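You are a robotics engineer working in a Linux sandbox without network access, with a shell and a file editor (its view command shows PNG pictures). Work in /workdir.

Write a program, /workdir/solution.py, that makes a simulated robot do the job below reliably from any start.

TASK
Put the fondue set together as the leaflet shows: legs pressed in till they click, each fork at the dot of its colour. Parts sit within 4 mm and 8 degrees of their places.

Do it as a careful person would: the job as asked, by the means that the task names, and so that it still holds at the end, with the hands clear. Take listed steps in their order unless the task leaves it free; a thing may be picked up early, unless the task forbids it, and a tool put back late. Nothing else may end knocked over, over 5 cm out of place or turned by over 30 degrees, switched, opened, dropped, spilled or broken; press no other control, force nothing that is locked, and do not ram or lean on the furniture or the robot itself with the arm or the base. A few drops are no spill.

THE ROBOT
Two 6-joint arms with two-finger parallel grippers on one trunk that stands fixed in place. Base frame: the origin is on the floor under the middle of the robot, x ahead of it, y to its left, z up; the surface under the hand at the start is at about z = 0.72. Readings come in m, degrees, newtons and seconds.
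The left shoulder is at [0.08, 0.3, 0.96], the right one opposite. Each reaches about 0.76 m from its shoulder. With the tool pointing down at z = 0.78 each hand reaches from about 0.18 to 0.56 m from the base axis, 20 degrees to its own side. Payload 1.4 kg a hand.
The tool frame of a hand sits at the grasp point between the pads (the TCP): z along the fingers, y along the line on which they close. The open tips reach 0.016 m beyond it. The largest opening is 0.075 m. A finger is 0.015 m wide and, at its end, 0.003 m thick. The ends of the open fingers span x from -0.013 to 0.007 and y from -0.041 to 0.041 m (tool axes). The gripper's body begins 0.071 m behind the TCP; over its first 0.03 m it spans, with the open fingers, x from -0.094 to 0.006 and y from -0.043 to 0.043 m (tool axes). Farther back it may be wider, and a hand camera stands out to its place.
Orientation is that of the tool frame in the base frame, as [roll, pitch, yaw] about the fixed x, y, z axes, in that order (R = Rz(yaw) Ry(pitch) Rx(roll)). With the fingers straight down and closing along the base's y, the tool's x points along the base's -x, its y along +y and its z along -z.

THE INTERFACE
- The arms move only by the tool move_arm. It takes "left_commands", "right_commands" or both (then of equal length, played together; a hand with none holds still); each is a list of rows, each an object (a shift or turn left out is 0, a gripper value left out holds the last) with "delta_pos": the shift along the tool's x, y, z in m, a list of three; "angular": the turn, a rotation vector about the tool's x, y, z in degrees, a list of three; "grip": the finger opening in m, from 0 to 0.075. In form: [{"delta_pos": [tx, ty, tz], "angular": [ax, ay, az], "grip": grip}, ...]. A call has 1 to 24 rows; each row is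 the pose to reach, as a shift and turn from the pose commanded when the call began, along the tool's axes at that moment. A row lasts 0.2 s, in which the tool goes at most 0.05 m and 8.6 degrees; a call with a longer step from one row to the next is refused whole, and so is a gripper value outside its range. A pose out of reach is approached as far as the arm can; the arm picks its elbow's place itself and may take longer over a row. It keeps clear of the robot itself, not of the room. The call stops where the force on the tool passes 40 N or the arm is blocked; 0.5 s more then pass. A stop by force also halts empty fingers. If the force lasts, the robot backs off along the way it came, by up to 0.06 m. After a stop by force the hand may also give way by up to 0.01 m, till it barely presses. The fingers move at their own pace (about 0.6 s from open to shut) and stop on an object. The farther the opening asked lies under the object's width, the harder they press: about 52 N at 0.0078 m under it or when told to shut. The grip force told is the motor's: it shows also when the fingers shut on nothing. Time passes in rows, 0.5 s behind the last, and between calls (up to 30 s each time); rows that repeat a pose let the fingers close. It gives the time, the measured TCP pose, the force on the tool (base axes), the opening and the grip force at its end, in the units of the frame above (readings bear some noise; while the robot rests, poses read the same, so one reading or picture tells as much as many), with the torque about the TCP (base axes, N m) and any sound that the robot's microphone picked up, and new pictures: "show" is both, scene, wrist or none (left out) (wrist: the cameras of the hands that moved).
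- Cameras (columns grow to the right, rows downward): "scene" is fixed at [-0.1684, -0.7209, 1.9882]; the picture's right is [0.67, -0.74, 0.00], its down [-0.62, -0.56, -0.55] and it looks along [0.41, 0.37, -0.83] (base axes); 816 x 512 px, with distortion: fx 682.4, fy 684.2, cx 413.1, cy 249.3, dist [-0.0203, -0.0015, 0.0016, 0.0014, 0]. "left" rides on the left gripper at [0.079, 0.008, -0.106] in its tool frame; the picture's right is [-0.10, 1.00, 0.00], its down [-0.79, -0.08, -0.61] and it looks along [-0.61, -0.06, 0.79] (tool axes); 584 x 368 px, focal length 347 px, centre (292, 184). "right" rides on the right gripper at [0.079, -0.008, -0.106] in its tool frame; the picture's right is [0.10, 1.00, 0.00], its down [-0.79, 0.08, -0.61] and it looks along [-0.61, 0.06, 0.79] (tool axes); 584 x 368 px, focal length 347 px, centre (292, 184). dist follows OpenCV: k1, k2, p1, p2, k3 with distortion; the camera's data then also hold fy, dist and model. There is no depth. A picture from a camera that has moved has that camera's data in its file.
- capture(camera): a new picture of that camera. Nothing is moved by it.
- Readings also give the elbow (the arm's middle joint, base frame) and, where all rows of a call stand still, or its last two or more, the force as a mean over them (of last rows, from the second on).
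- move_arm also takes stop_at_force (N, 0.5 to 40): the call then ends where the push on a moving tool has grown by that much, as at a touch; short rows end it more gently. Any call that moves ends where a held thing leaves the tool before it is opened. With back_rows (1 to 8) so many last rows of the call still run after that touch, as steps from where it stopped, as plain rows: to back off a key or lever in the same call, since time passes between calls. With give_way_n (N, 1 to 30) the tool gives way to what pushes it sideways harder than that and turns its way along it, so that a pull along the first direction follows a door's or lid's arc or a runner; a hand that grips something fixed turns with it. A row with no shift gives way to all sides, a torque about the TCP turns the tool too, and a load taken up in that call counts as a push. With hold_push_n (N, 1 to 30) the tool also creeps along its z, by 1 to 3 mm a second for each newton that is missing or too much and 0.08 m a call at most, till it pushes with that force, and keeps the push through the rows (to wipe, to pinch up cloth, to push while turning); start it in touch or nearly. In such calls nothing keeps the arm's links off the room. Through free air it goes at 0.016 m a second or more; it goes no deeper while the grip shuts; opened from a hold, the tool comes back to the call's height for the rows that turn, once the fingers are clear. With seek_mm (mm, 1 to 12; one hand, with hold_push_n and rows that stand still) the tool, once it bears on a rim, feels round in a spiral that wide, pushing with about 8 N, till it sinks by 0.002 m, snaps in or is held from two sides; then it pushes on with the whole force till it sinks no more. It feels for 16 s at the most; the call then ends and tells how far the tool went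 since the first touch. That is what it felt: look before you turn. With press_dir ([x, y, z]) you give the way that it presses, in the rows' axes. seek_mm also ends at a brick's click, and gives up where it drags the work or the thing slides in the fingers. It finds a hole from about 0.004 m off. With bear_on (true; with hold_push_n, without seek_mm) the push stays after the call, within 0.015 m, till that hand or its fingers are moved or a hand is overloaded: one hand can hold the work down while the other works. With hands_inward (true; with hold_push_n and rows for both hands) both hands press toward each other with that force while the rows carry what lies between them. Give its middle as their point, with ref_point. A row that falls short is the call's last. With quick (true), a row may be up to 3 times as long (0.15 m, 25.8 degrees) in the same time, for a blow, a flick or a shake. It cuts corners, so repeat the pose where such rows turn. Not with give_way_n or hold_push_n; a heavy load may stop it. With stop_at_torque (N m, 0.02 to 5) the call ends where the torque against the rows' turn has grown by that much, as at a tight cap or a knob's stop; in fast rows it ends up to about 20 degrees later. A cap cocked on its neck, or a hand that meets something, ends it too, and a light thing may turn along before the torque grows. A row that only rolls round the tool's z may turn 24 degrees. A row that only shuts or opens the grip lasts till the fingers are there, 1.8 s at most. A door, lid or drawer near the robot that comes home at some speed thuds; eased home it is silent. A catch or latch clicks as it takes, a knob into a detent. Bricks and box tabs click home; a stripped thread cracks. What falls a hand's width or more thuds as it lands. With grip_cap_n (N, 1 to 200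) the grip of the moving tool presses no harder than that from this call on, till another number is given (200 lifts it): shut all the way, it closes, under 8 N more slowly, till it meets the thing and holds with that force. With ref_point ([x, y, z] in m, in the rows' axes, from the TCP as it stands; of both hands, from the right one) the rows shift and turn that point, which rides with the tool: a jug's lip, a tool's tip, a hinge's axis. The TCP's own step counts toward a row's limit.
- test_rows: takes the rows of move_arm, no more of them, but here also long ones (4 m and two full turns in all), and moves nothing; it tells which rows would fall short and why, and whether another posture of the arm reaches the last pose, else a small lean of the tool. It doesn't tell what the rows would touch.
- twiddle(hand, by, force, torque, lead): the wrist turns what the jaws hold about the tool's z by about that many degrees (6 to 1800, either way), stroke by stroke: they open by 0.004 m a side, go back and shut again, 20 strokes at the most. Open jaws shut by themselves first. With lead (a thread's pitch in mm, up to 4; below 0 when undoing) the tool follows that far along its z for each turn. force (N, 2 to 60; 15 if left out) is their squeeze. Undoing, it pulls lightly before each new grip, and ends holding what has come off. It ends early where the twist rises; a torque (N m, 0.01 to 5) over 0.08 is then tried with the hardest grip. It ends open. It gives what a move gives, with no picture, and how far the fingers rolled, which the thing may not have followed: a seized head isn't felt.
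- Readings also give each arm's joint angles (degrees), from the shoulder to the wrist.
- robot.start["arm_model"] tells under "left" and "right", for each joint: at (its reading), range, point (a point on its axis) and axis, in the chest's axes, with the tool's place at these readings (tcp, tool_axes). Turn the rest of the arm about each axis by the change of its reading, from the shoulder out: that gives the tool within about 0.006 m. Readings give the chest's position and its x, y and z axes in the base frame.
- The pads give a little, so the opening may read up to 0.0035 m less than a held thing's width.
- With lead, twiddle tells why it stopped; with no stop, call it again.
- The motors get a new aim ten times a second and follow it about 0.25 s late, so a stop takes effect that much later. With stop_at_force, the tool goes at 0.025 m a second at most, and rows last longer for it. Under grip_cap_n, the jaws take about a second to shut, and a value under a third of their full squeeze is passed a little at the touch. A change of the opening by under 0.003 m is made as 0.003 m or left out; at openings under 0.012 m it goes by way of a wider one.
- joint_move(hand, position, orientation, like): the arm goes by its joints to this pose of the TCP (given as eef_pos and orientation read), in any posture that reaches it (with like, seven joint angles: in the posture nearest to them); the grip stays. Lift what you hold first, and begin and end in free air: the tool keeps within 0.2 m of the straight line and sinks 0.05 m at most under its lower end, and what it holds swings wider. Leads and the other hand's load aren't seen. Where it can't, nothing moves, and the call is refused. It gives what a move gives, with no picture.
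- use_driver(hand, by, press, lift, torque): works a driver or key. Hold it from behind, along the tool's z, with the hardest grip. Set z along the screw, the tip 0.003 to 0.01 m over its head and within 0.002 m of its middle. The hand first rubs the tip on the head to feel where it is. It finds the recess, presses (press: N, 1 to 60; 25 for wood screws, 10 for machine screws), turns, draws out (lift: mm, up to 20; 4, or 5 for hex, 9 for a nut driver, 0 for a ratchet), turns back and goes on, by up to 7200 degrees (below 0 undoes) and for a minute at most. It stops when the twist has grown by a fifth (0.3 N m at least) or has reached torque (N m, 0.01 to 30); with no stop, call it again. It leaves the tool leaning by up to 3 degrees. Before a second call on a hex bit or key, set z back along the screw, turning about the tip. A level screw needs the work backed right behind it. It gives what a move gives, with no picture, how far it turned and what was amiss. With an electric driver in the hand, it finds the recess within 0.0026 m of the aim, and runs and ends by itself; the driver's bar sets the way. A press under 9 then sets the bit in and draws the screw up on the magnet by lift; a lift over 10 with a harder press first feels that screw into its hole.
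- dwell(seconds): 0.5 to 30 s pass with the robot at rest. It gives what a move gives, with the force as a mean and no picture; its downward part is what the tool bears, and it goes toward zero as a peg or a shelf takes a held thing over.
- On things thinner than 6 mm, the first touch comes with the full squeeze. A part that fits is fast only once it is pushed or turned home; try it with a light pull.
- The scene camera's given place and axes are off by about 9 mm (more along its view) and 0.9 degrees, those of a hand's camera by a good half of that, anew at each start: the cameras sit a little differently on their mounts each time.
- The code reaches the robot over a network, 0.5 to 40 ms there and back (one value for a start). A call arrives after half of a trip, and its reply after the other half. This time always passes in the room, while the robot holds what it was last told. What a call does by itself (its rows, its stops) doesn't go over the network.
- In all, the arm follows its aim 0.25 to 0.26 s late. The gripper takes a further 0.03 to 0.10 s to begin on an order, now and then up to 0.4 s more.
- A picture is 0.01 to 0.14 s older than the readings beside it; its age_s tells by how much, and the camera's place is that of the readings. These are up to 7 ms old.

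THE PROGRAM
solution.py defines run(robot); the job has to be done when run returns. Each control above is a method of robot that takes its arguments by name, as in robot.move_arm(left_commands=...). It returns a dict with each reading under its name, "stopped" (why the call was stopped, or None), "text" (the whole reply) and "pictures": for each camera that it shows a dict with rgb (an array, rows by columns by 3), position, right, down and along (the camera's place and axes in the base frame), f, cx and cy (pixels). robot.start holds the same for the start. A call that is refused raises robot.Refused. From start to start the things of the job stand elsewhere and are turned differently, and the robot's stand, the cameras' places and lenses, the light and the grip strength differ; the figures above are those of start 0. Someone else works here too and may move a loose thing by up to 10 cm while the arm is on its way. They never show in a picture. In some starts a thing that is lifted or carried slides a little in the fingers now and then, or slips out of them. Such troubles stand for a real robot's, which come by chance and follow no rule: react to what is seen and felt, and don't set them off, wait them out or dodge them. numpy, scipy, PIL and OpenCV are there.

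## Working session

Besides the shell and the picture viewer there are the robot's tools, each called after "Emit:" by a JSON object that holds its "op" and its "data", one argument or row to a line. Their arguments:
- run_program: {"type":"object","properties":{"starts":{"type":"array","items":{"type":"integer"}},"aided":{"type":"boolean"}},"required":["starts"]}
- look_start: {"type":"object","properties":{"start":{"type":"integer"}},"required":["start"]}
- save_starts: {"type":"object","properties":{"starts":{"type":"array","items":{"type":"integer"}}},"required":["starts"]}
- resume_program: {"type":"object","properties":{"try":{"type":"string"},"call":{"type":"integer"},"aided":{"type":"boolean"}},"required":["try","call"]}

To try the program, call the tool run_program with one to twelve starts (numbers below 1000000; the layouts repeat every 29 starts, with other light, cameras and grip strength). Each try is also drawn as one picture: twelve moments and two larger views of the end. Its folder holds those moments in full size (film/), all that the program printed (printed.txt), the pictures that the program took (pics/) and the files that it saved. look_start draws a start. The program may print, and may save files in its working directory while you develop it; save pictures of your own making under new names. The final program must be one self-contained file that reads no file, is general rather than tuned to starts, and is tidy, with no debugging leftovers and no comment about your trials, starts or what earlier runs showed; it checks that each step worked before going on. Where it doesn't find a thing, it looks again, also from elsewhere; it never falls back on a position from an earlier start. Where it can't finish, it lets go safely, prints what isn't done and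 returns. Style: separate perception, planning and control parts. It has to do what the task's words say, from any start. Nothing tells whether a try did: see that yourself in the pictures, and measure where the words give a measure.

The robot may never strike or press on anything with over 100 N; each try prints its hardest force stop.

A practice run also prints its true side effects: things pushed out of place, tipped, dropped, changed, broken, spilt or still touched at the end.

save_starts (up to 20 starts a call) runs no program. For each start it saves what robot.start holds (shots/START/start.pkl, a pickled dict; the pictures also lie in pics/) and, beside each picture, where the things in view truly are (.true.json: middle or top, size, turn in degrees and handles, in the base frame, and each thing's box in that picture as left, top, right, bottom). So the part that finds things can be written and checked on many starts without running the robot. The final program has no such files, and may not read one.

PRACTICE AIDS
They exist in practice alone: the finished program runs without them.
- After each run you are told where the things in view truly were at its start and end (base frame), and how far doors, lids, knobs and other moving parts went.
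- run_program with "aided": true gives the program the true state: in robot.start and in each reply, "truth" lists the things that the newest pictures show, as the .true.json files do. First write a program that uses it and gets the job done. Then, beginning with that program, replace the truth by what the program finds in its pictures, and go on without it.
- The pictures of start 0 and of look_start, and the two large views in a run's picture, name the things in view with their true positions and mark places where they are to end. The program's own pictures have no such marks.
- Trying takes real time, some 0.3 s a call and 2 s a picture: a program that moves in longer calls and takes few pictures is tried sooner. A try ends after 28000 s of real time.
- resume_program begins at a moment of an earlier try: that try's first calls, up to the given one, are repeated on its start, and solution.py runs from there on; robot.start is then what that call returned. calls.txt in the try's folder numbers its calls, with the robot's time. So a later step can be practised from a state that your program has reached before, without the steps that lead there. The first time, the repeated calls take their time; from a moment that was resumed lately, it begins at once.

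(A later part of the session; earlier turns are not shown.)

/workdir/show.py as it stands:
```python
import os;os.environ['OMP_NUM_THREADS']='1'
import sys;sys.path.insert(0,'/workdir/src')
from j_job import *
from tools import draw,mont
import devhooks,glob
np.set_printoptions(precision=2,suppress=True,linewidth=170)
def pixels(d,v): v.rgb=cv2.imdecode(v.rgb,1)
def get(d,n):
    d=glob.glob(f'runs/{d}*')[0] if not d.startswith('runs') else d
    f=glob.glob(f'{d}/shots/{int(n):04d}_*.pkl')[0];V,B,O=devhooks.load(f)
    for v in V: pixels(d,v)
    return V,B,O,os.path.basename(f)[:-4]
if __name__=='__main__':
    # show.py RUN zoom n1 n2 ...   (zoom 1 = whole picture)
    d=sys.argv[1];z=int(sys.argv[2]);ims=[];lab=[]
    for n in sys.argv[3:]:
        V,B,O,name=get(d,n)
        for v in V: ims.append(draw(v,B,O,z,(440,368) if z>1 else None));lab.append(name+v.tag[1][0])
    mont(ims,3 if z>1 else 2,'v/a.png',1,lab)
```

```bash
        """Does the next thing that is called for. Returns whether there was any."""
        holder = next((arm for arm in self.arms.values() if arm.part), None)
        if self.scene.base in self.lost:
            self.find(self.scene.base)
        elif holder:
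            self.set_down(holder, self.planner.parking_places(holder.part, holder.part.middle))
        elif self.lost:
            self.find(self.lost[0])
        elif not self.is_checked:
            self.check()
        elif self.open_seats():
            self.fill(self.open_seats())
            self.is_checked = bool(self.scene.loose())
        else:
            return False
        return True

    def assemble(self):
        troubles = 0
        for _ in range(self.MOST_STEPS):
            try:
                if not self.step():
                    return
            except Trouble as trouble:
                log('Trouble', trouble)  # dev
                print(f"Trying again: {trouble}.")
                troubles += 1
                if troubles > self.MOST_TROUBLES:
                    raise
                if isinstance(trouble, Lost) and trouble.thing not in self.lost:
                    self.lost.append(trouble.thing)
                checkpoint('trouble')  # dev

    def finish(self):
        """Lets go of what is still held, takes the hands clear and tells what is not done."""
        for arm in self.arms.values():
            with suppress(Trouble):
                if arm.part:
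                    self.set_down(arm, self.planner.parking_places(arm.part, arm.part.middle))
        for arm in self.arms.values():
            with suppress(Trouble):
                self.make_way(arm)
        seated = [part.name for part in self.scene.parts if part.seat]
        undone = [f"{kind.count - seated.count(name)} x {name}" for name, kind in KINDS.items() if seated.count(name) < kind.count]
        print(f"Not in place: {', '.join(undone)}." if undone else "The fondue set is put together.")

    def run(self):
        try:
            if not self.scene.base:  # dev
                self.survey()  # dev
                checkpoint('survey')  # dev
            #final self.survey()
            self.assemble()
        except Trouble as trouble:
            print(f"Giving up: {trouble}.")
        self.finish()
EOF
cat > /tmp/e.py <<'EOF'
import sys; sys.path.insert(0,'/workdir')
from sub import *
sub('a_geometry','from copy import copy','from contextlib import suppress\nfrom copy import copy')
sub('c_models','''        self.seat = None          # where it sits, once it is in its place
''','''        self.origin = T           # where it was last taken from
        self.seat = None          # where it sits, once it is in its place
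''')
sub('c_models','HOLDERS_AT = (0.19, 0.804, 0)\n','HOLDERS_AT = (0.19, 0.804, 0)\nELBOW_ROOM = Shape().tube((-50, 100), 120, edges="")      # the space that a hand needs round a part\n')
sub('f_planning','''        self.failed = []          # the part, hand and grip of each transfer that went wrong
''','''        self.tried = []           # the part, hand and grip of each transfer so far; a second try had better differ
''')
sub('f_planning','product(stations, self.failed)','product(stations, self.tried)')
sub('f_planning','''            if culprit is part and side == station.arm.side:
                station.surcharges += [0.3 + 0.7 * (apart(grip.tool, g.tool)[1] < 8) for g in station.grips]''','''            if moved is part and side == station.arm.side:
                station.surcharges += [0.1 + 0.4 * (apart(grip.tool, g.tool)[1] < 8) for g in station.grips]''')
sub('f_planning','(culprit, side, grip)','(moved, side, grip)')
sub('f_planning','''    def parking_places(self''','''    def between(self, part, rest):
        """The Transfer of a part to a pose on bare ground, or None."""
        return best_transfer(self.sources(part), [Station(arm, part.kind, rest, self.scene.obstacles(part)) for arm in self.arms])

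    def parking_places(self''')
sub('h_eyes','''            if not self.scene.missing():
                break
        return views''','''            if not self.scene.missing():
                shot('survey', views, self.scene.things())  # dev
                return
        shot('survey', views, self.scene.things())  # dev
        raise Trouble(f"not to be seen: {', '.join(kind.name for kind in self.scene.missing())}")''')
EOF
python3 /tmp/e.py; printf 'RESUME=None\nSTOP=None\n' > src/devcfg.py; cd src; python3 -c "import j_job"; cat ../layouts.py; python3 - <<'EOF'
import sys;sys.path.insert(0,'/workdir')
import os;os.chdir('/workdir')
from layouts import truth
for s in range(29):
    print(s,' '.join(f"{n[:4]}({c[0]*1000:.0f},{c[1]*1000:.0f}{'/%d'%t if t else ''}{' y%d'%(y+90) if n=='base' else ''})" for n,c,y,t in truth(s) if 'fork' not in n))
EOF
```

```text
import json,glob,numpy as np
NAMES={'fondue base':'base','fondue burner':'burner','fuel tin':'tin','burner cover':'cover','flame snuffer':'snuffer','pot ring':'ring','fondue pot':'pot','splash guard':'guard','sauce cup':'cup'}
def truth(s):
    out=[]
    for st in (s%29,s%29+29):
        for f in glob.glob(f'/workdir/shots/{st}/pics/*.true.json'):
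            for t in json.load(open(f))['things']:
                n=NAMES.get(t['name'],t['name'].replace(' fondue',''))
                if not any(m==n and np.linalg.norm(np.subtract(c,t['centre']))<.02 for m,c,_,_ in out): out.append((n,t['centre'],t['yaw'],t['tilt']))
    return out
if __name__=='__main__':
    for s in range(29):
        T=truth(s);f=lambda t:f"{t[1][0]*1000:.0f},{t[1][1]*1000:.0f}"+(f"/{t[3]}" if t[3] else '')
        fk=[t for t in T if t[0]=='orange fork']
        print(s,'rack',f(fk[0]) if fk else '?',' '.join(t[0][:3]+' '+f(t)+(f'@{t[2]+90:.0f}' if t[0] in('base','pot','ring') and t[2]!=-90 else '') for t in sorted(T,key=lambda t:t[0]) if 'fork' not in t[0]))
0 base(385,-110 y0) burn(510,-310) tin(197,-213/26) cove(420,-310) snuf(330,-310) ring(292,-425) pot(350,298) guar(470,-430) cup(262,135) cup(195,43/21) cup(415,185)
1 base(385,-160 y0) burn(592,-231/10) tin(187,-345/15) cove(590,-393/10) snuf(371,-639) ring(292,-475) pot(372,233) guar(470,-480) cup(234,63) cup(358,85) cup(709,285) cup(701,131)
2 base(430,-106 y1) burn(625,-116/14) tin(276,-304) cove(467,-306) snuf(361,-297) ring(341,-422) pot(340,299) guar(518,-426) cup(308,90) cup(409,97) cup(658,84) cup(697,272)
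3 base(435,-110 y0) burn(627,-200/15) tin(448,-316) snuf(243,-205/33) ring(295,-430) pot(449,346) guar(520,-430) cup(246,128/23) cup(391,115) cup(467,130) cup(686,150) cove(682,-43)
4 base(426,-108 y1) burn(465,-416) tin(311,-308) cove(557,-334) snuf(373,-308) ring(337,-424) pot(423,298) guar(584,-462) cup(274,140) cup(363,113) cup(562,111) cup(707,-78)
5 base(435,-110 y0) burn(635,-302/12) tin(309,-314) cove(470,-310) snuf(242,-283/8) ring(342,-425) pot(380,354) guar(520,-430) cup(308,99) cup(383,182) cup(536,101) cup(628,36/18)
6 base(385,-35 y1) burn(583,-161/13) tin(191,-243/17) cove(422,-235) snuf(283,-225) ring(296,-352) pot(322,329) guar(474,-354) cup(338,189) cup(417,211) cup(667,-34) cup(232,182)
7 base(385,-110 y0) burn(665,-98) tin(250,-310) cove(420,-310) snuf(360,-586) ring(292,-425) pot(247,293) guar(470,-430) cup(304,105) cup(631,-12) cup(714,241)
8 base(424,-115 y-1) burn(617,-160/14) tin(287,-314) cove(457,-315) snuf(367,-314) ring(328,-429) pot(370,251) guar(505,-436) cup(276,102) cup(364,136) cup(700,122) cup(737,268)
9 base(387,-120 y0) burn(512,-320) tin(209,-199) cove(422,-320) snuf(312,-323) ring(294,-435) pot(303,289) guar(471,-440) cup(239,101) cup(333,68) cup(627,-56) cup(578,119/21)
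10 base(435,-110 y0) burn(646,-36) tin(237,-268/16) cove(470,-310) snuf(307,-319) ring(342,-425) pot(313,286) guar(520,-430) cup(305,115) cup(430,94) cup(461,302) cup(606,81)
11 base(385,-160 y0) burn(589,-271/11) tin(187,-222/15) cove(420,-360) snuf(330,-360) ring(293,-475) pot(372,261) guar(535,-427) cup(230,41) cup(352,101) cup(701,141) cup(435,84)
12 base(385,-110 y0) burn(671,-88) tin(250,-310) cove(411,-307) snuf(192,-225/8) ring(293,-425) pot(327,255) guar(470,-430) cup(197,141/25) cup(339,95) cup(503,143) cup(722,88)
13 base(385,-60 y0) burn(576,-203/16) tin(206,-217) cove(420,-260) snuf(330,-260) ring(283,-387) pot(339,354) guar(470,-380) cup(298,153) cup(588,287/13) cup(631,-37)
14 base(435,-110 y0) burn(685,-73) tin(246,-158/25) cove(470,-310) snuf(263,-300) ring(342,-425) pot(377,255) guar(520,-430) cup(305,115) cup(391,115) cup(705,316) cup(651,159)
15 base(385,-60 y0) burn(547,-252) tin(361,-262) cove(575,-140/14) ring(292,-375) pot(352,358) guar(519,-373) cup(228,133) cup(385,183) cup(676,236) cup(707,65)
16 base(435,-160 y0) burn(560,-360) tin(262,-363) cove(470,-360) snuf(324,-367) ring(342,-475) pot(433,309/8) guar(520,-480) cup(274,90) cup(421,45) cup(634,-221/14) cup(753,174)
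17 base(435,-110 y0) burn(608,-306) tin(300,-310) cove(470,-310) snuf(380,-310) ring(342,-425) pot(403,296) guar(520,-430) cup(272,91) cup(365,105) cup(492,129) cup(667,-51)
18 base(431,-123 y-1) burn(552,-326) tin(238,-327/26) cove(462,-324) snuf(324,-327) ring(332,-436) pot(352,287) guar(509,-445) cup(282,100) cup(394,80) cup(690,44) cup(711,-57)
19 base(475,-100 y0) burn(714,-87) tin(436,-587) cove(509,-300) snuf(419,-300) ring(344,-414) pot(419,265) guar(558,-421) cup(315,102) cup(469,99) cup(561,100) cup(677,68/14)
20 base(435,-110 y0) burn(640,-299/11) tin(245,-185/22) cove(470,-310) snuf(380,-310) ring(319,-437) pot(337,308) guar(520,-430) cup(259,90) cup(445,151) cup(528,313) cup(712,161)
21 base(430,-92 y0) burn(588,-299) tin(296,-293) cove(466,-292) snuf(238,-163/32) ring(339,-407) pot(395,293) guar(545,-427) cup(276,122) cup(422,126) cup(664,-64) cup(731,209)
22 base(378,-70 y1) burn(507,-267) tin(247,-273) cove(417,-269) snuf(305,-258) ring(292,-387) pot(260,321) guar(543,-394) cup(334,164) cup(385,245) cup(663,68) cup(574,-48/16)
23 base(449,-95 y-84) burn(681,-256/13) tin(350,-310) cove(520,-310) snuf(430,-310) ring(392,-425) pot(497,322) guar(570,-430) cup(339,265) cup(495,124) cup(779,167) cup(636,139)
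24 base(485,-60 y0) burn(688,-282/11) tin(293,-200/20) cove(520,-260) snuf(430,-260) ring(392,-375) pot(388,307) guar(570,-380) cup(318,140) cup(401,155) cup(738,13) cup(654,135)
25 base(435,-110 y0) burn(694,-40) tin(298,-317) cove(470,-310) snuf(380,-310) ring(342,-425) pot(409,303) guar(520,-430) cup(265,133) cup(363,127) cup(477,115) cup(717,266)
26 base(434,-108 y0) burn(652,-81) tin(244,-107/22) cove(469,-308) snuf(379,-308) ring(353,-421) pot(397,299) guar(519,-428) cup(304,117) cup(410,127) cup(693,206) cup(622,115/24)
27 base(385,-60 y0) burn(551,-318) tin(266,-267) cove(420,-260) snuf(192,-372/8) ring(292,-375) pot(292,343) guar(544,-441) cup(235,151) cup(332,158) cup(602,8) cup(748,132)
28 base(485,-60 y0) burn(682,-214/13) tin(318,-255) cove(520,-260) snuf(393,-262) ring(360,-399) pot(346,329) guar(570,-380) cup(500,291) cup(480,167) cup(679,-87/18) cup(660,212)
```

Emit:
{"op": "run_program", "data": {
  "starts": [46,54,38]
}}

```text
start 46: the program ran to its end; ended at 4718 s after 1942 calls; force stops 0; side effects: none; picture: runs/022_start46/film.png
truly, at the start (base frame, m): fondue base middle [0.435, -0.11, 0.799], turned -90.0 degrees; fondue burner middle [0.608, -0.306, 0.744], turned 147.0 degrees; fuel tin middle [0.3, -0.31, 0.747], turned -90.0 degrees; burner cover middle [0.47, -0.31, 0.742], turned -90.0 degrees; flame snuffer middle [0.38, -0.31, 0.742], turned -90.0 degrees; pot ring middle [0.342, -0.425, 0.736], turned -90.0 degrees; fondue pot middle [0.403, 0.297, 0.767], turned 127.0 degrees; splash guard middle [0.52, -0.43, 0.741], turned -90.0 degrees; sauce cup middle [0.272, 0.091, 0.746], turned 165.0 degrees; sauce cup middle [0.365, 0.105, 0.746], turned 171.0 degrees; sauce cup middle [0.492,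 0.129, 0.746], turned 179.0 degrees; sauce cup middle [0.667, -0.051, 0.737], turned -33.0 degrees; red fondue fork middle [0.413, -0.537, 0.835], turned -90.0 degrees; orange fondue fork middle [0.305, -0.537, 0.835], turned -90.0 degrees; yellow fondue fork middle [0.485, -0.537, 0.835], turned -90.0 degrees; green fondue fork middle [0.341, -0.537, 0.835], turned -90.0 degrees
truly, at the end (base frame, m): fondue base middle [0.436, -0.11, 0.799], turned -90.0 degrees; fondue burner middle [0.417, -0.11, 0.762], turned -179.0 degrees; burner cover middle [0.418, -0.109, 0.782], turned -76.0 degrees; flame snuffer middle [0.418, -0.11, 0.803], turned -61.0 degrees; pot ring middle [0.339, -0.311, 0.744], turned -91.0 degrees; fondue pot middle [0.403, 0.297, 0.767], turned 128.0 degrees; splash guard middle [0.52, -0.43, 0.741], turned -90.0 degrees; sauce cup middle [0.331, -0.219, 0.77], turned 137.0 degrees; sauce cup middle [0.417, -0.224, 0.764], turned 111.0 degrees; sauce cup middle [0.416, 0.002, 0.764], turned 168.0 degrees; sauce cup middle [0.331, 0.004, 0.764], turned -43.0 degrees; red fondue fork middle [0.558, -0.019, 0.853], turned 30.0 degrees; orange fondue fork middle [0.559, -0.055, 0.853], turned -20.0 degrees; yellow fondue fork middle [0.559, -0.091, 0.853], turned 30.0 degrees; green fondue fork middle [0.558, -0.127, 0.853], turned -29.0 degrees; blue fondue fork middle [0.558, -0.163, 0.853], turned -51.0 degrees
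Trying again: the ring does not go into its place.
Trying again: the ring is not where it was.
Trying again: the ring is nowhere to be seen.
Trying again: the ring is nowhere to be seen.
Trying again: the ring is nowhere to be seen.
Trying again: the ring is nowhere to be seen.
Trying again: the ring is nowhere to be seen.
Trying again: the ring is nowhere to be seen.
Trying again: the ring is nowhere to be seen.
Trying again: the ring is nowhere to be seen.
Trying again: the ring is nowhere to be seen.
Trying again: the ring is nowhere to be seen.
Trying again: the ring is nowhere to be seen.
Trying again: the ring is nowhere to be seen.
Trying again: the ring is nowhere to be seen.
Trying again: the ring is nowhere to be seen.
Trying again: the ring is nowhere to be seen.
Trying again: the ring is nowhere to be seen.
Trying again: the right arm stopped on its way: stopped in row 11 (right hand): the arm was blocked (forearm on something outside); the commanded pose is now the measured one.
Trying again: the right arm stopped on its way: stopped in row 4 (right hand): the arm was blocked (forearm on something outside); the commanded pose is now the measured one.
Trying again: the right arm stopped on its way: stopped in row 3 (right hand): the arm was blocked; the commanded pose is now the measured one.
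Trying again: the right arm stopped on its way: stopped in row 3 (right hand): the arm was blocked (forearm on something outside); the commanded pose is now the measured one.
Trying again: the right arm stopped on its way: stopped in row 3 (right hand): the arm was blocked (forearm on something outside); the commanded pose is now the measured one.
Trying again: the right arm stopped on its way: stopped in row 3 (right hand): the arm was blocked; the commanded pose is now the measured one.
Trying again: the right arm stopped on its way: stopped in row 3 (right hand): the arm was blocked (forearm on something outside); the commanded pose is now the measured one.
Trying again: the right arm stopped on its way: stopped in row 3 (right hand): the arm was blocked (forearm on something outside); the commanded pose is now the measured one.
Giving up: the right arm stopped on its way: stopped in row 3 (right hand): the arm was blocked (forearm on something outside); the commanded pose is now the measured one.
Not in place: 1 x ring, 1 x pot, 1 x guard.

start 54: the program ran to its end; ended at 5898 s after 2230 calls; force stops 0; side effects: none; picture: runs/022_start54/film.png
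truly, at the start (base frame, m): fondue base middle [0.435, -0.11, 0.799], turned -90.0 degrees; fuel tin middle [0.298, -0.317, 0.747], turned 178.0 degrees; burner cover middle [0.47, -0.31, 0.742], turned -90.0 degrees; flame snuffer middle [0.38, -0.31, 0.742], turned -90.0 degrees; pot ring middle [0.342, -0.425, 0.736], turned -90.0 degrees; fondue pot middle [0.409, 0.303, 0.767], turned 117.0 degrees; splash guard middle [0.52, -0.43, 0.741], turned -90.0 degrees; sauce cup middle [0.265, 0.133, 0.746], turned -56.0 degrees; sauce cup middle [0.363, 0.127, 0.746], turned -164.0 degrees; sauce cup middle [0.477, 0.115, 0.746], turned -90.0 degrees; sauce cup middle [0.717, 0.266, 0.737], turned 140.0 degrees; red fondue fork middle [0.413, -0.537, 0.835], turned -90.0 degrees; orange fondue fork middle [0.305, -0.537, 0.835], turned -90.0 degrees; yellow fondue fork middle [0.485, -0.537, 0.835], turned -90.0 degrees; green fondue fork middle [0.341, -0.537, 0.835], turned -90.0 degrees; blue fondue fork middle [0.449, -0.537, 0.835], turned -90.0 degrees
truly, at the end (base frame, m): fondue base middle [0.377, -0.14, 0.799], turned -84.0 degrees; pot ring middle [0.415, -0.316, 0.749], turned -51.0 degrees; fondue pot middle [0.409, 0.303, 0.767], turned 117.0 degrees; splash guard middle [0.52, -0.43, 0.741], turned -90.0 degrees; sauce cup middle [0.364, -0.259, 0.772], turned -96.0 degrees; sauce cup middle [0.344, -0.031, 0.764], turned 125.0 degrees; sauce cup middle [0.26, -0.041, 0.764], turned -110.0 degrees; red fondue fork middle [0.488, -0.037, 0.853], turned 26.0 degrees; orange fondue fork middle [0.493, -0.073, 0.853], turned -13.0 degrees; yellow fondue fork middle [0.497, -0.109, 0.853], turned 46.0 degrees; green fondue fork middle [0.501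, -0.144, 0.853], turned -13.0 degrees; blue fondue fork middle [0.504, -0.18, 0.853], turned -24.0 degrees; white fondue fork middle [0.508, -0.215, 0.853], turned -45.0 degrees; stand leg middle [0.332, -0.205, 0.796], turned -147.0 degrees; small soap dish middle [0.485, 0.53, 0.732], turned -90.0 degrees; round guest soap middle [0.475, 0.61, 0.73], turned -90.0 degrees
Trying again: the burner cannot be put in as it sits in the fingers.
Trying again: the ring does not go into its place.
Trying again: the ring is not where it was.
Trying again: the ring is nowhere to be seen.
Trying again: the ring is nowhere to be seen.
Trying again: the ring is nowhere to be seen.
Trying again: the ring is nowhere to be seen.
Trying again: the ring is nowhere to be seen.
Trying again: the ring is nowhere to be seen.
Trying again: the ring is nowhere to be seen.
Trying again: the ring is nowhere to be seen.
Trying again: the ring is nowhere to be seen.
Trying again: the ring is nowhere to be seen.
Trying again: the ring is nowhere to be seen.
Trying again: the ring is not where it was.
Trying again: the ring is nowhere to be seen.
Trying again: the ring is not where it was.
Trying again: the ring does not go into its place.
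Trying again: the ring is not where it was.
Trying again: the ring is nowhere to be seen.
Trying again: the ring is nowhere to be seen.
Trying again: the ring is nowhere to be seen.
Trying again: the ring is nowhere to be seen.
Trying again: the ring is nowhere to be seen.
Trying again: the ring is nowhere to be seen.
Trying again: the ring is nowhere to be seen.
Giving up: the ring is nowhere to be seen.
Not in place: 1 x ring, 1 x pot, 1 x guard.

start 38: the program ran to its end; ended at 2913 s after 1615 calls; force stops 0; side effects: none; picture: runs/022_start38/film.png
truly, at the start (base frame, m): fondue base middle [0.387, -0.12, 0.799], turned -90.0 degrees; fondue burner middle [0.512, -0.32, 0.744], turned -90.0 degrees; fuel tin middle [0.209, -0.199, 0.747], turned -89.0 degrees; burner cover middle [0.422, -0.32, 0.742], turned -90.0 degrees; flame snuffer middle [0.312, -0.323, 0.742], turned 52.0 degrees; pot ring middle [0.294, -0.435, 0.736], turned -90.0 degrees; fondue pot middle [0.303, 0.289, 0.767], turned -132.0 degrees; splash guard middle [0.471, -0.44, 0.741], turned -90.0 degrees; sauce cup middle [0.239, 0.101, 0.746], turned -91.0 degrees; sauce cup middle [0.333, 0.068, 0.746], turned 178.0 degrees; sauce cup middle [0.627, -0.056, 0.737], turned -167.0 degrees; sauce cup middle [0.578, 0.119, 0.744], turned -97.0 degrees; red fondue fork middle [0.364, -0.547, 0.835], turned -90.0 degrees; orange fondue fork middle [0.256, -0.547, 0.835], turned -90.0 degrees; yellow fondue fork middle [0.436, -0.547, 0.835], turned -90.0 degrees; green fondue fork middle [0.292, -0.547, 0.835], turned -90.0 degrees
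truly, at the end (base frame, m): fondue base middle [0.388, -0.12, 0.799], turned -90.0 degrees; fondue burner middle [0.37, -0.12, 0.762], turned -54.0 degrees; burner cover middle [0.369, -0.119, 0.782], turned -51.0 degrees; flame snuffer middle [0.369, -0.119, 0.803], turned 90.0 degrees; pot ring middle [0.383, -0.119, 0.839], turned -90.0 degrees; fondue pot middle [0.332, -0.102, 0.876], turned -116.0 degrees; splash guard middle [0.39, -0.442, 0.741], turned -95.0 degrees; sauce cup middle [0.368, -0.232, 0.764], turned -149.0 degrees; sauce cup middle [0.283, -0.006, 0.764], turned 177.0 degrees; sauce cup middle [0.282, -0.235, 0.764], turned 173.0 degrees; sauce cup middle [0.368, -0.008, 0.764], turned -123.0 degrees; red fondue fork middle [0.512, -0.031, 0.853], turned 29.0 degrees; orange fondue fork middle [0.512, -0.066, 0.853], turned -21.0 degrees; yellow fondue fork middle [0.511, -0.103, 0.853], turned -59.0 degrees; green fondue fork middle [0.512, -0.139, 0.853], turned -30.0 degrees; blue fondue fork middle [0.512, -0.175, 0.853], turned -101.0 degrees
Trying again: the fork does not go into its place.
Trying again: the fork is not where it was.
Trying again: there is no way to take the fork.
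Trying again: the ring does not go into its place.
Trying again: the ring is not where it was.
Trying again: the base is not where it was.
Trying again: the base is not to be seen.
Trying again: the base is not to be seen.
Trying again: the base is not to be seen.
Trying again: the base is not to be seen.
Trying again: the base is not to be seen.
Trying again: the base is not to be seen.
Trying again: the base is not to be seen.
Trying again: the base is not to be seen.
Trying again: the base is not to be seen.
Trying again: the base is not to be seen.
Trying again: the base is not to be seen.
Trying again: the base is not to be seen.
Trying again: the base is not to be seen.
Trying again: the base is not to be seen.
Trying again: the base is not to be seen.
Trying again: the base is not to be seen.
Trying again: the base is not to be seen.
Trying again: the base is not to be seen.
Trying again: the base is not to be seen.
Trying again: the base is not to be seen.
Giving up: the base is not to be seen.
Not in place: 1 x guard.
```

```bash
cd /workdir; ls runs | tail -5; grep -n "CHECKPOINT" runs/022_start46/log.txt | awk '{printf "%s %s %s %s %s | ", $1,$3,$4,$5,$7}'; echo; awk '/==== ring/{f=1} f' runs/022_start46/log.txt | head -70 | cut -c1-150
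```

```text
020_start17
021_start17
022_start38
022_start46
022_start54
1:[48] survey cpu 45 108 | 18:[81] burner cpu 51 152 | 36:[117] tin cpu 65 208 | 53:[154] cover cpu 74 261 | 72:[189] snuffer cpu 79 303 | 88:[229] leg cpu 89 365 | 104:[267] leg cpu 95 423 | 120:[305] leg cpu 102 480 | 137:[339] cup cpu 113 533 | 154:[372] cup cpu 124 580 | 172:[404] cup cpu 135 629 | 190:[443] cup cpu 150 695 | 225:[517] fork cpu 168 808 | 244:[576] fork cpu 176 891 | 265:[634] fork cpu 193 983 | 284:[689] fork cpu 203 1060 | 310:[763] fork cpu 217 1159 | 343:[852] fork cpu 234 1274 | 389:[928] trouble cpu 263 1385 | 394:[939] trouble cpu 264 1404 | 416:[998] trouble cpu 366 1594 | 438:[1058] trouble cpu 477 1797 | 460:[1118] trouble cpu 585 1996 | 482:[1178] trouble cpu 679 2186 | 504:[1238] trouble cpu 773 2376 | 526:[1298] trouble cpu 865 2565 | 548:[1358] trouble cpu 968 2764 | 570:[1418] trouble cpu 1079 2968 | 593:[1478] trouble cpu 1194 3172 | 615:[1538] trouble cpu 1298 3371 | 637:[1598] trouble cpu 1403 3569 | 659:[1658] trouble cpu 1501 3763 | 681:[1718] trouble cpu 1608 3966 | 703:[1778] trouble cpu 1727 4175 | 725:[1838] trouble cpu 1855 4385 | 747:[1898] trouble cpu 1983 4595 | 763:[1921] trouble cpu 2037 4692 | 766:[1924] trouble cpu 2037 4696 | 769:[1927] trouble cpu 2038 4699 | 772:[1930] trouble cpu 2038 4702 | 775:[1933] trouble cpu 2038 4705 | 778:[1936] trouble cpu 2039 4708 | 781:[1939] trouble cpu 2039 4711 | 
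[852] ==== ring right 1.01 from [328.8,-426.6,729.5] lean 5.22 grip [41.9,24.5,18.5] open 26.40
[858] inspect ring 0.69 moved [0.8,-1.7,0.6] tilt 0.51 bias [0.0,0.0,0.0]
[860] inspect ring 0.67 moved [0.6,0.6,-0.2] tilt 0.61 bias [0.0,0.0,0.0]
[861] at grip [-0.8,-0.1,-0.4] [-0.6,0.1,1.5]
[862] gap 6.60 6.40 59.00 [-0.8,0.3,1.7]
[864] measure 1 0.19 slid [0.0,0.0,0.0] [0.0,0.0,0.0] bias [0.0,0.0,0.0] gap 6.60
[869] measure 2 0.18 slid [0.0,0.0,0.0] [0.0,0.0,0.0] bias [-0.4,-0.9,-0.1] gap 6.60
[869] hover [-1.1,-1.5,25.3] tilt 0.45 yaw 0.34
[873] settled [0.0,0.7,14.2] tilt 0.17 [-2.4,-1.9,-0.9]
[875] measure 2 0.20 slid [0.0,0.0,0.0] [0.0,0.0,0.0] bias [-0.5,-0.6,0.3] gap 6.60
[875] hover [-0.1,1.0,14.6] tilt 0.13 yaw 0.14
[878] settled [-0.4,-0.0,13.8] tilt 0.18 [-0.5,1.1,-0.3]
[879] pecked [0.6,1.2,1.5] tilt 0.16 [0.1,0.4,-0.8]
[880] pressed [0.3,1.0,-8.7] tilt 0.24 [-1.4,0.4,-0.9]
[882] measure 2 0.22 slid [0.0,0.0,0.0] [0.0,0.0,0.0] bias [-1.0,-0.6,0.2] gap 6.60
[882] down [-0.2,0.9,-8.9] tilt 0.27
[885] measure 2 0.20 slid [0.0,0.0,0.0] [0.0,0.0,0.0] bias [-0.6,-1.1,-0.7] gap 6.60
[885] hover [0.3,1.2,15.6] tilt 0.26 yaw 0.15
[889] settled [0.8,0.6,15.1] tilt 0.11 [-0.8,0.2,-2.4]
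[890] pecked [-0.2,0.8,2.1] tilt 0.26 [-0.5,0.8,-1.4]
[891] pressed [0.7,2.0,-10.5] tilt 0.16 [0.8,-0.5,-1.2]
[893] measure 2 0.24 slid [0.0,0.0,0.0] [0.0,0.0,0.0] bias [-0.8,-1.2,0.3] gap 6.60
[893] down [0.5,2.0,-9.5] tilt 0.29
[896] measure 2 0.20 slid [0.0,0.0,0.0] [0.0,0.0,0.0] bias [-0.7,-0.8,-0.8] gap 6.60
[896] hover [0.5,2.2,15.1] tilt 0.39 yaw 0.07
[899] settled [-0.0,-0.0,14.4] tilt 0.13 [-2.2,-0.8,-1.4]
[900] pecked [0.1,1.0,2.1] tilt 0.18 [1.3,0.0,-0.9]
[901] pressed [-0.4,1.2,-10.2] tilt 0.18 [1.3,0.9,-2.0]
[903] measure 2 0.22 slid [0.0,0.0,0.0] [0.0,0.0,0.0] bias [-0.6,-1.2,0.0] gap 6.60
[903] down [-0.3,0.8,-9.4] tilt 0.20
[906] measure 2 0.21 slid [0.0,0.0,0.0] [0.0,0.0,0.0] bias [-0.7,-0.8,-0.9] gap 6.60
[906] hover [0.4,1.3,15.9] tilt 0.22 yaw 0.08
[910] settled [-1.1,0.1,12.6] tilt 0.08 [-2.1,-0.4,-1.4]
[911] pecked [0.3,1.0,1.7] tilt 0.24 [0.0,-0.5,-1.3]
[912] pressed [0.1,1.7,-10.2] tilt 0.24 [0.7,1.0,-0.5]
[914] measure 2 0.22 slid [0.0,0.0,0.0] [0.0,0.0,0.0] bias [-0.8,-1.2,0.1] gap 6.60
[914] down [0.0,1.3,-9.2] tilt 0.18
[917] measure 2 0.19 slid [0.0,0.0,0.0] [0.0,0.0,0.0] bias [-0.6,-1.0,-0.9] gap 6.60
[917] hover [-0.3,1.3,15.7] tilt 0.07 yaw 0.12
[921] settled [0.6,0.9,14.8] tilt 0.16 [1.6,1.6,-0.9]
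[922] pecked [0.8,1.6,2.4] tilt 0.25 [-2.6,-1.2,-1.7]
[923] pressed [1.2,2.7,-8.9] tilt 0.07 [0.8,0.4,-1.3]
[925] measure 2 0.26 slid [0.0,0.0,0.0] [0.0,0.0,0.0] bias [-0.5,-1.3,0.3] gap 6.60
[925] down [1.4,2.4,-7.6] tilt 0.14
[927] Trouble the ring does not go into its place
[928] CHECKPOINT trouble cpu 263 t 1385
[928] set down ring [327.4,-380.4,729.0] 0.00
[932] measure 1 0.11 slid [0.0,0.0,0.0] [0.0,0.0,0.0] bias [0.0,0.0,0.0] gap 8.40
[938] inspect ring 0.15 moved [-0.2,0.2,-0.3] tilt 0.93 bias [0.0,0.0,0.0]
[938] Trouble the ring is not where it was
[939] CHECKPOINT trouble cpu 264 t 1404
[945]   finding 0.00 [325.9,-393.4,719.4] 2.96
[945]   finding 0.00 [324.6,-431.7,722.7] 2.13
[945]   finding 0.00 [422.8,-99.1,838.2] 8.69
[945]   finding 0.00 None None
[945]   finding 0.00 None None
[957]   finding 0.00 [323.7,-392.0,720.9] 1.78
[957]   finding 0.00 [327.4,-419.1,724.5] 4.26
[957]   finding 0.00 [422.8,-99.1,838.2] 8.69
[957]   finding 0.00 None None
[957]   finding 0.00 None None
[977]   finding 0.00 [323.7,-392.0,720.9] 1.78
[977]   finding 0.00 [327.4,-419.1,724.5] 4.26
[977]   finding 0.00 [404.9,-122.9,835.4] 0.73
[977]   finding 0.00 None None
[977]   finding 0.00 None None
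[997]   finding 0.00 [330.0,-391.7,725.3] 0.59
[997]   finding 0.00 [327.4,-419.1,724.5] 4.26
[997]   finding 0.00 [405.8,-122.8,836.3] 1.11
[997]   finding 0.00 None None
```

View /workdir/runs/022_start38/film.png

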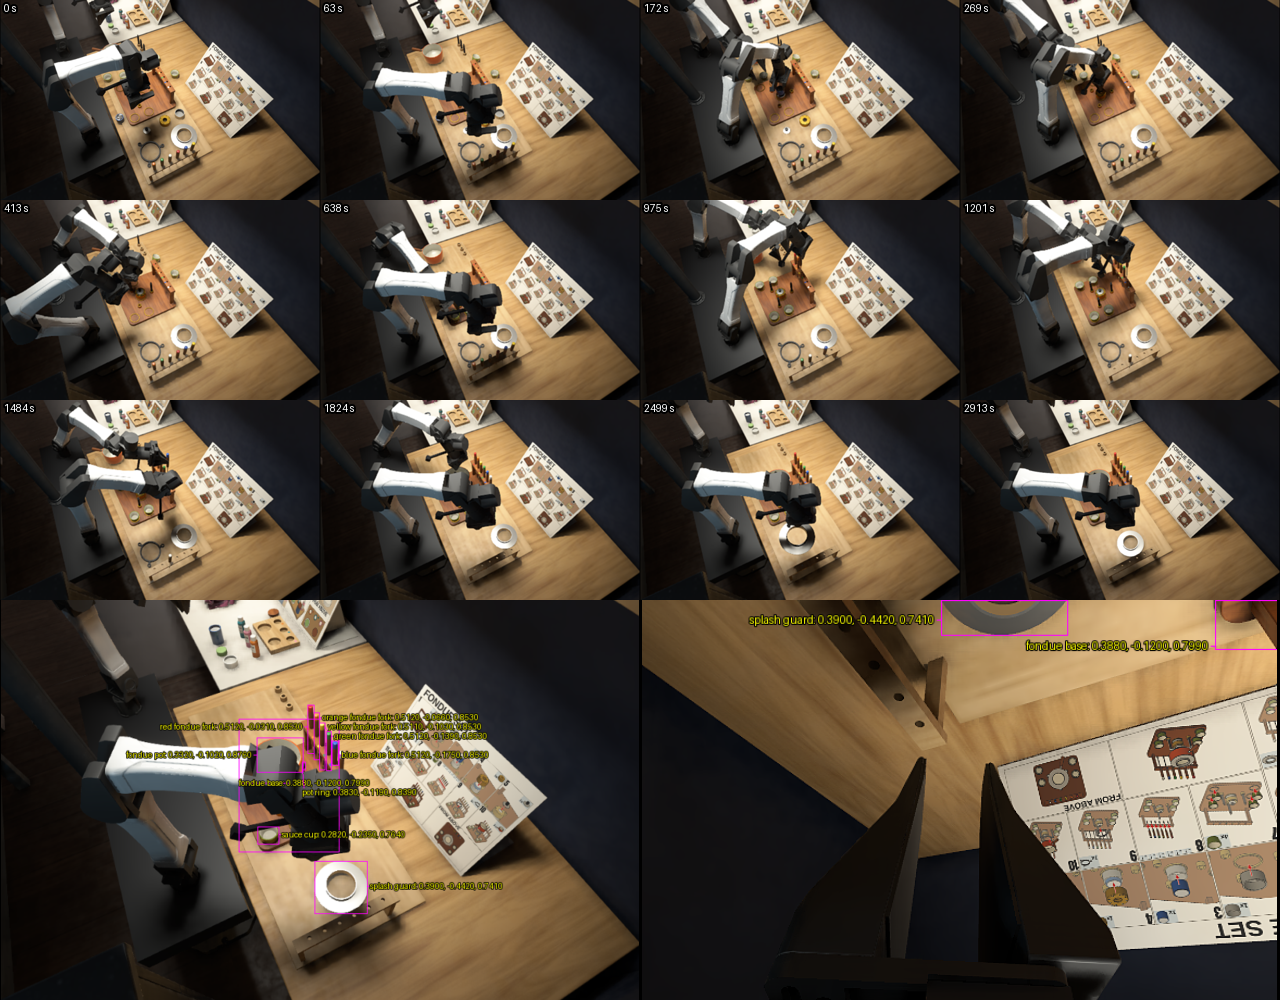

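```bash
cd /workdir; python3 show.py 022_start46 1 860 864 869 882; awk '/==== ring/{f=1} f' runs/022_start38/log.txt | grep -v finding | grep -v settled | cut -c1-140 | head -90
```

```text
[1075] ==== ring right 0.95 from [281.5,-435.5,729.5] lean 5.11 grip [41.9,24.5,18.5] open 26.40
[1081] inspect ring 0.69 moved [-0.7,-2.6,0.9] tilt 0.56 bias [0.0,0.0,0.0]
[1084] inspect ring 0.67 moved [0.6,0.5,-0.2] tilt 0.59 bias [0.0,0.0,0.0]
[1085] at grip [0.3,0.7,0.4] [-0.7,0.2,0.7]
[1086] gap 6.40 6.40 59.40 [-2.1,-0.3,0.3]
[1088] measure 1 0.12 slid [0.0,0.0,0.0] [0.0,0.0,0.0] bias [0.0,0.0,0.0] gap 6.40
[1093] measure 2 0.18 slid [0.0,0.0,0.0] [0.0,0.0,0.0] bias [0.1,-0.0,0.6] gap 6.40
[1093] hover [-1.6,-0.4,26.7] tilt 0.90 yaw 0.32
[1099] measure 2 0.18 slid [0.0,0.0,0.0] [0.0,0.0,0.0] bias [-0.1,-0.1,0.5] gap 6.40
[1099] hover [-0.2,0.2,13.5] tilt 0.14 yaw -0.07
[1104] pecked [-1.2,0.1,1.6] tilt 0.03 [-1.7,-1.1,-0.1]
[1105] pressed [-0.9,0.7,-8.5] tilt 0.08 [0.6,0.2,-1.1]
[1107] measure 2 0.18 slid [0.0,0.0,0.0] [0.0,0.0,0.0] bias [0.1,-0.5,0.7] gap 6.40
[1107] down [-0.6,0.4,-8.2] tilt 0.06
[1110] measure 2 0.18 slid [0.0,0.0,0.0] [0.0,0.0,0.0] bias [0.1,-0.7,-0.0] gap 6.40
[1110] hover [-1.3,-0.1,14.4] tilt 0.07 yaw -0.12
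[1115] pecked [-0.1,0.5,1.9] tilt 0.21 [-0.9,-0.5,-1.3]
[1116] pressed [-0.2,0.8,-8.2] tilt 0.07 [0.7,0.5,-1.2]
[1118] measure 2 0.18 slid [0.0,0.0,0.0] [0.0,0.0,0.0] bias [0.1,-0.3,0.8] gap 6.40
[1118] down [-0.2,1.3,-7.4] tilt 0.03
[1121] measure 2 0.18 slid [0.0,0.0,0.0] [0.0,0.0,0.0] bias [-0.2,-0.4,0.0] gap 6.40
[1121] hover [-0.7,0.9,15.7] tilt 0.25 yaw -0.02
[1126] pecked [0.0,0.2,2.9] tilt 0.06 [-1.9,-2.4,-1.9]
[1127] pressed [0.8,0.6,-7.6] tilt 0.28 [0.0,-0.2,-0.9]
[1129] measure 2 0.18 slid [0.0,0.0,0.0] [0.0,0.0,0.0] bias [-0.8,0.2,0.8] gap 6.40
[1129] down [0.3,1.2,-6.8] tilt 0.38
[1132] measure 2 0.16 slid [0.0,0.0,0.0] [0.0,0.0,0.0] bias [-0.4,0.3,-0.0] gap 6.40
[1132] hover [0.5,1.1,16.1] tilt 0.26 yaw 0.24
[1137] pecked [-0.1,0.5,2.4] tilt 0.09 [0.4,-1.0,-0.8]
[1138] pressed [0.1,0.9,-7.9] tilt 0.09 [1.0,-0.3,-1.2]
[1140] measure 2 0.18 slid [0.0,0.0,0.0] [0.0,0.0,0.0] bias [-0.4,-0.2,0.7] gap 6.40
[1140] down [0.1,0.4,-7.2] tilt 0.15
[1143] measure 2 0.18 slid [0.0,0.0,0.0] [0.0,0.0,0.0] bias [-0.4,-0.1,0.0] gap 6.40
[1143] hover [-0.9,-0.3,15.0] tilt 0.20 yaw 0.02
[1148] pecked [-0.3,0.7,2.0] tilt 0.16 [0.2,0.0,-1.2]
[1149] pressed [-0.9,0.8,-8.9] tilt 0.10 [-0.7,0.7,-1.1]
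[1151] measure 2 0.18 slid [0.0,0.0,0.0] [0.0,0.0,0.0] bias [-0.0,-0.6,0.6] gap 6.40
[1151] down [-0.5,0.4,-8.3] tilt 0.21
[1153] Trouble the ring does not go into its place
[1154] CHECKPOINT trouble cpu 374 t 1718
[1154] set down ring [300.4,-398.4,729.0] 0.00
[1158] measure 1 0.07 slid [0.0,0.0,0.0] [0.0,0.0,0.0] bias [0.0,0.0,0.0] gap 6.40
[1164] inspect ring 0.05 moved [0.9,-1.6,-1.0] tilt 2.58 bias [0.0,0.0,0.0]
[1164] Trouble the ring is not where it was
[1165] CHECKPOINT trouble cpu 376 t 1737
[1172] FOUND ring 0.86 [368.3,-380.5,729.3] 0.24
[1172] ==== ring right 1.28 from [368.3,-380.5,729.3] lean 5.23 grip [37.4,31.0,18.5] open 26.40
[1175] inspect ring 0.67 moved [-1.1,1.2,1.2] tilt 0.49 bias [0.0,0.0,0.0]
[1178] inspect ring 0.69 moved [-0.5,-0.2,-0.1] tilt 0.51 bias [0.0,0.0,0.0]
[1180] at grip [0.3,0.3,-0.5] [0.5,0.2,0.8]
[1181] gap 6.80 6.40 58.80 [-2.7,0.1,3.0]
[1183] measure 1 0.71 slid [-0.7,0.5,-0.1] [0.2,-0.1,-1.5] bias [0.0,0.0,0.0] gap 6.80
[1188] measure 2 0.71 slid [-0.3,-0.4,0.7] [0.5,-0.2,0.1] bias [0.2,0.0,0.1] gap 6.80
[1188] hover [-0.9,-1.3,25.4] tilt 0.68 yaw -0.60
[1191] measure 2 0.70 slid [0.0,-0.1,0.1] [0.0,-0.1,-0.1] bias [0.1,0.3,0.2] gap 6.80
[1191] hover [-0.1,-0.2,14.0] tilt 0.40 yaw 0.03
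[1196] pecked [0.3,-0.0,4.9] tilt 0.18 [-0.2,0.3,-0.4]
[1197] pressed [0.4,0.0,1.6] tilt 0.15 [-0.6,-0.3,2.0]
[1199] measure 2 0.70 slid [0.0,-0.0,-0.3] [0.2,-0.0,0.0] bias [-0.4,0.6,0.0] gap 6.80
[1199] down [-0.0,0.5,1.7] tilt 0.15
[1204] PLACED ring 0.74 [0.5,0.2,1.4] tilt 0.29 yaw 120.21
[1205] CHECKPOINT ring cpu 391 t 1796
[1205] ==== pot left 0.24 from [335.7,263.0,729.3] lean 19.70 grip [17.6,-62.9,69.5] open 22.70
[1210] inspect pot 0.69 moved [-0.8,-0.1,-0.6] tilt 0.48 bias [0.0,0.0,0.0]
[1213] inspect pot 0.63 moved [-0.1,-1.0,-0.2] tilt 0.52 bias [0.0,0.0,0.0]
[1216] at grip [-0.1,-0.4,0.0] [-1.9,0.4,0.0]
[1217] gap 2.80 2.70 59.10 [-0.4,-0.2,3.5]
[1219] measure 1 0.57 slid [0.4,1.2,-0.3] [-0.3,-0.0,-1.0] bias [0.0,0.0,0.0] gap 2.80
[1224] measure 2 0.58 slid [-0.3,0.1,0.5] [0.0,-0.0,0.5] bias [0.5,0.4,-0.9] gap 2.80
[1224] hover [-1.0,4.7,13.8] tilt 1.58 yaw -1.38
[1231] measure 2 0.63 slid [-0.0,-0.1,0.1] [0.1,0.0,0.1] bias [0.5,0.9,-1.7] gap 2.80
[1231] hover [0.1,2.1,5.0] tilt 0.33 yaw 0.10
[1235] pecked [-0.7,-0.5,-3.4] tilt 0.07 [3.0,-1.8,2.9]
[1237] measure 2 0.66 slid [0.0,-0.1,-0.1] [0.2,0.1,0.1] bias [1.5,1.6,-0.6] gap 2.80
[1237] down [0.6,0.0,-2.1] tilt 0.24
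[1242] PLACED pot 0.70 [0.0,-0.2,-2.3] tilt 0.04 yaw -0.34
[1243] CHECKPOINT pot cpu 407 t 1852
[1243] ==== guard right 0.07 from [472.3,-443.9,730.4] lean 21.07 grip [38.3,4.4,28.5] open 22.40
[1249] inspect guard 0.54 moved [-0.5,0.0,0.6] tilt 1.00 bias [0.0,0.0,0.0]
[1253] inspect guard 0.51 moved [0.1,1.1,0.3] tilt 0.72 bias [0.0,0.0,0.0]
[1256] at grip [-0.5,0.6,-1.0] [1.2,-1.2,0.0]
[1257] gap 1.60 2.40 59.30 [-0.5,-0.1,-0.1]
[1259] measure 1 0.10 slid [0.0,0.0,0.0] [0.0,0.0,0.0] bias [0.0,0.0,0.0] gap 1.20
[1263] Trouble the base is not where it was
[1264] CHECKPOINT trouble cpu 411 t 1886
[1282] Trouble the base is not to be seen
[1283] CHECKPOINT trouble cpu 429 t 1941
[1299] Trouble the base is not to be seen
[1300] CHECKPOINT trouble cpu 448 t 1991
[1316] Trouble the base is not to be seen
```

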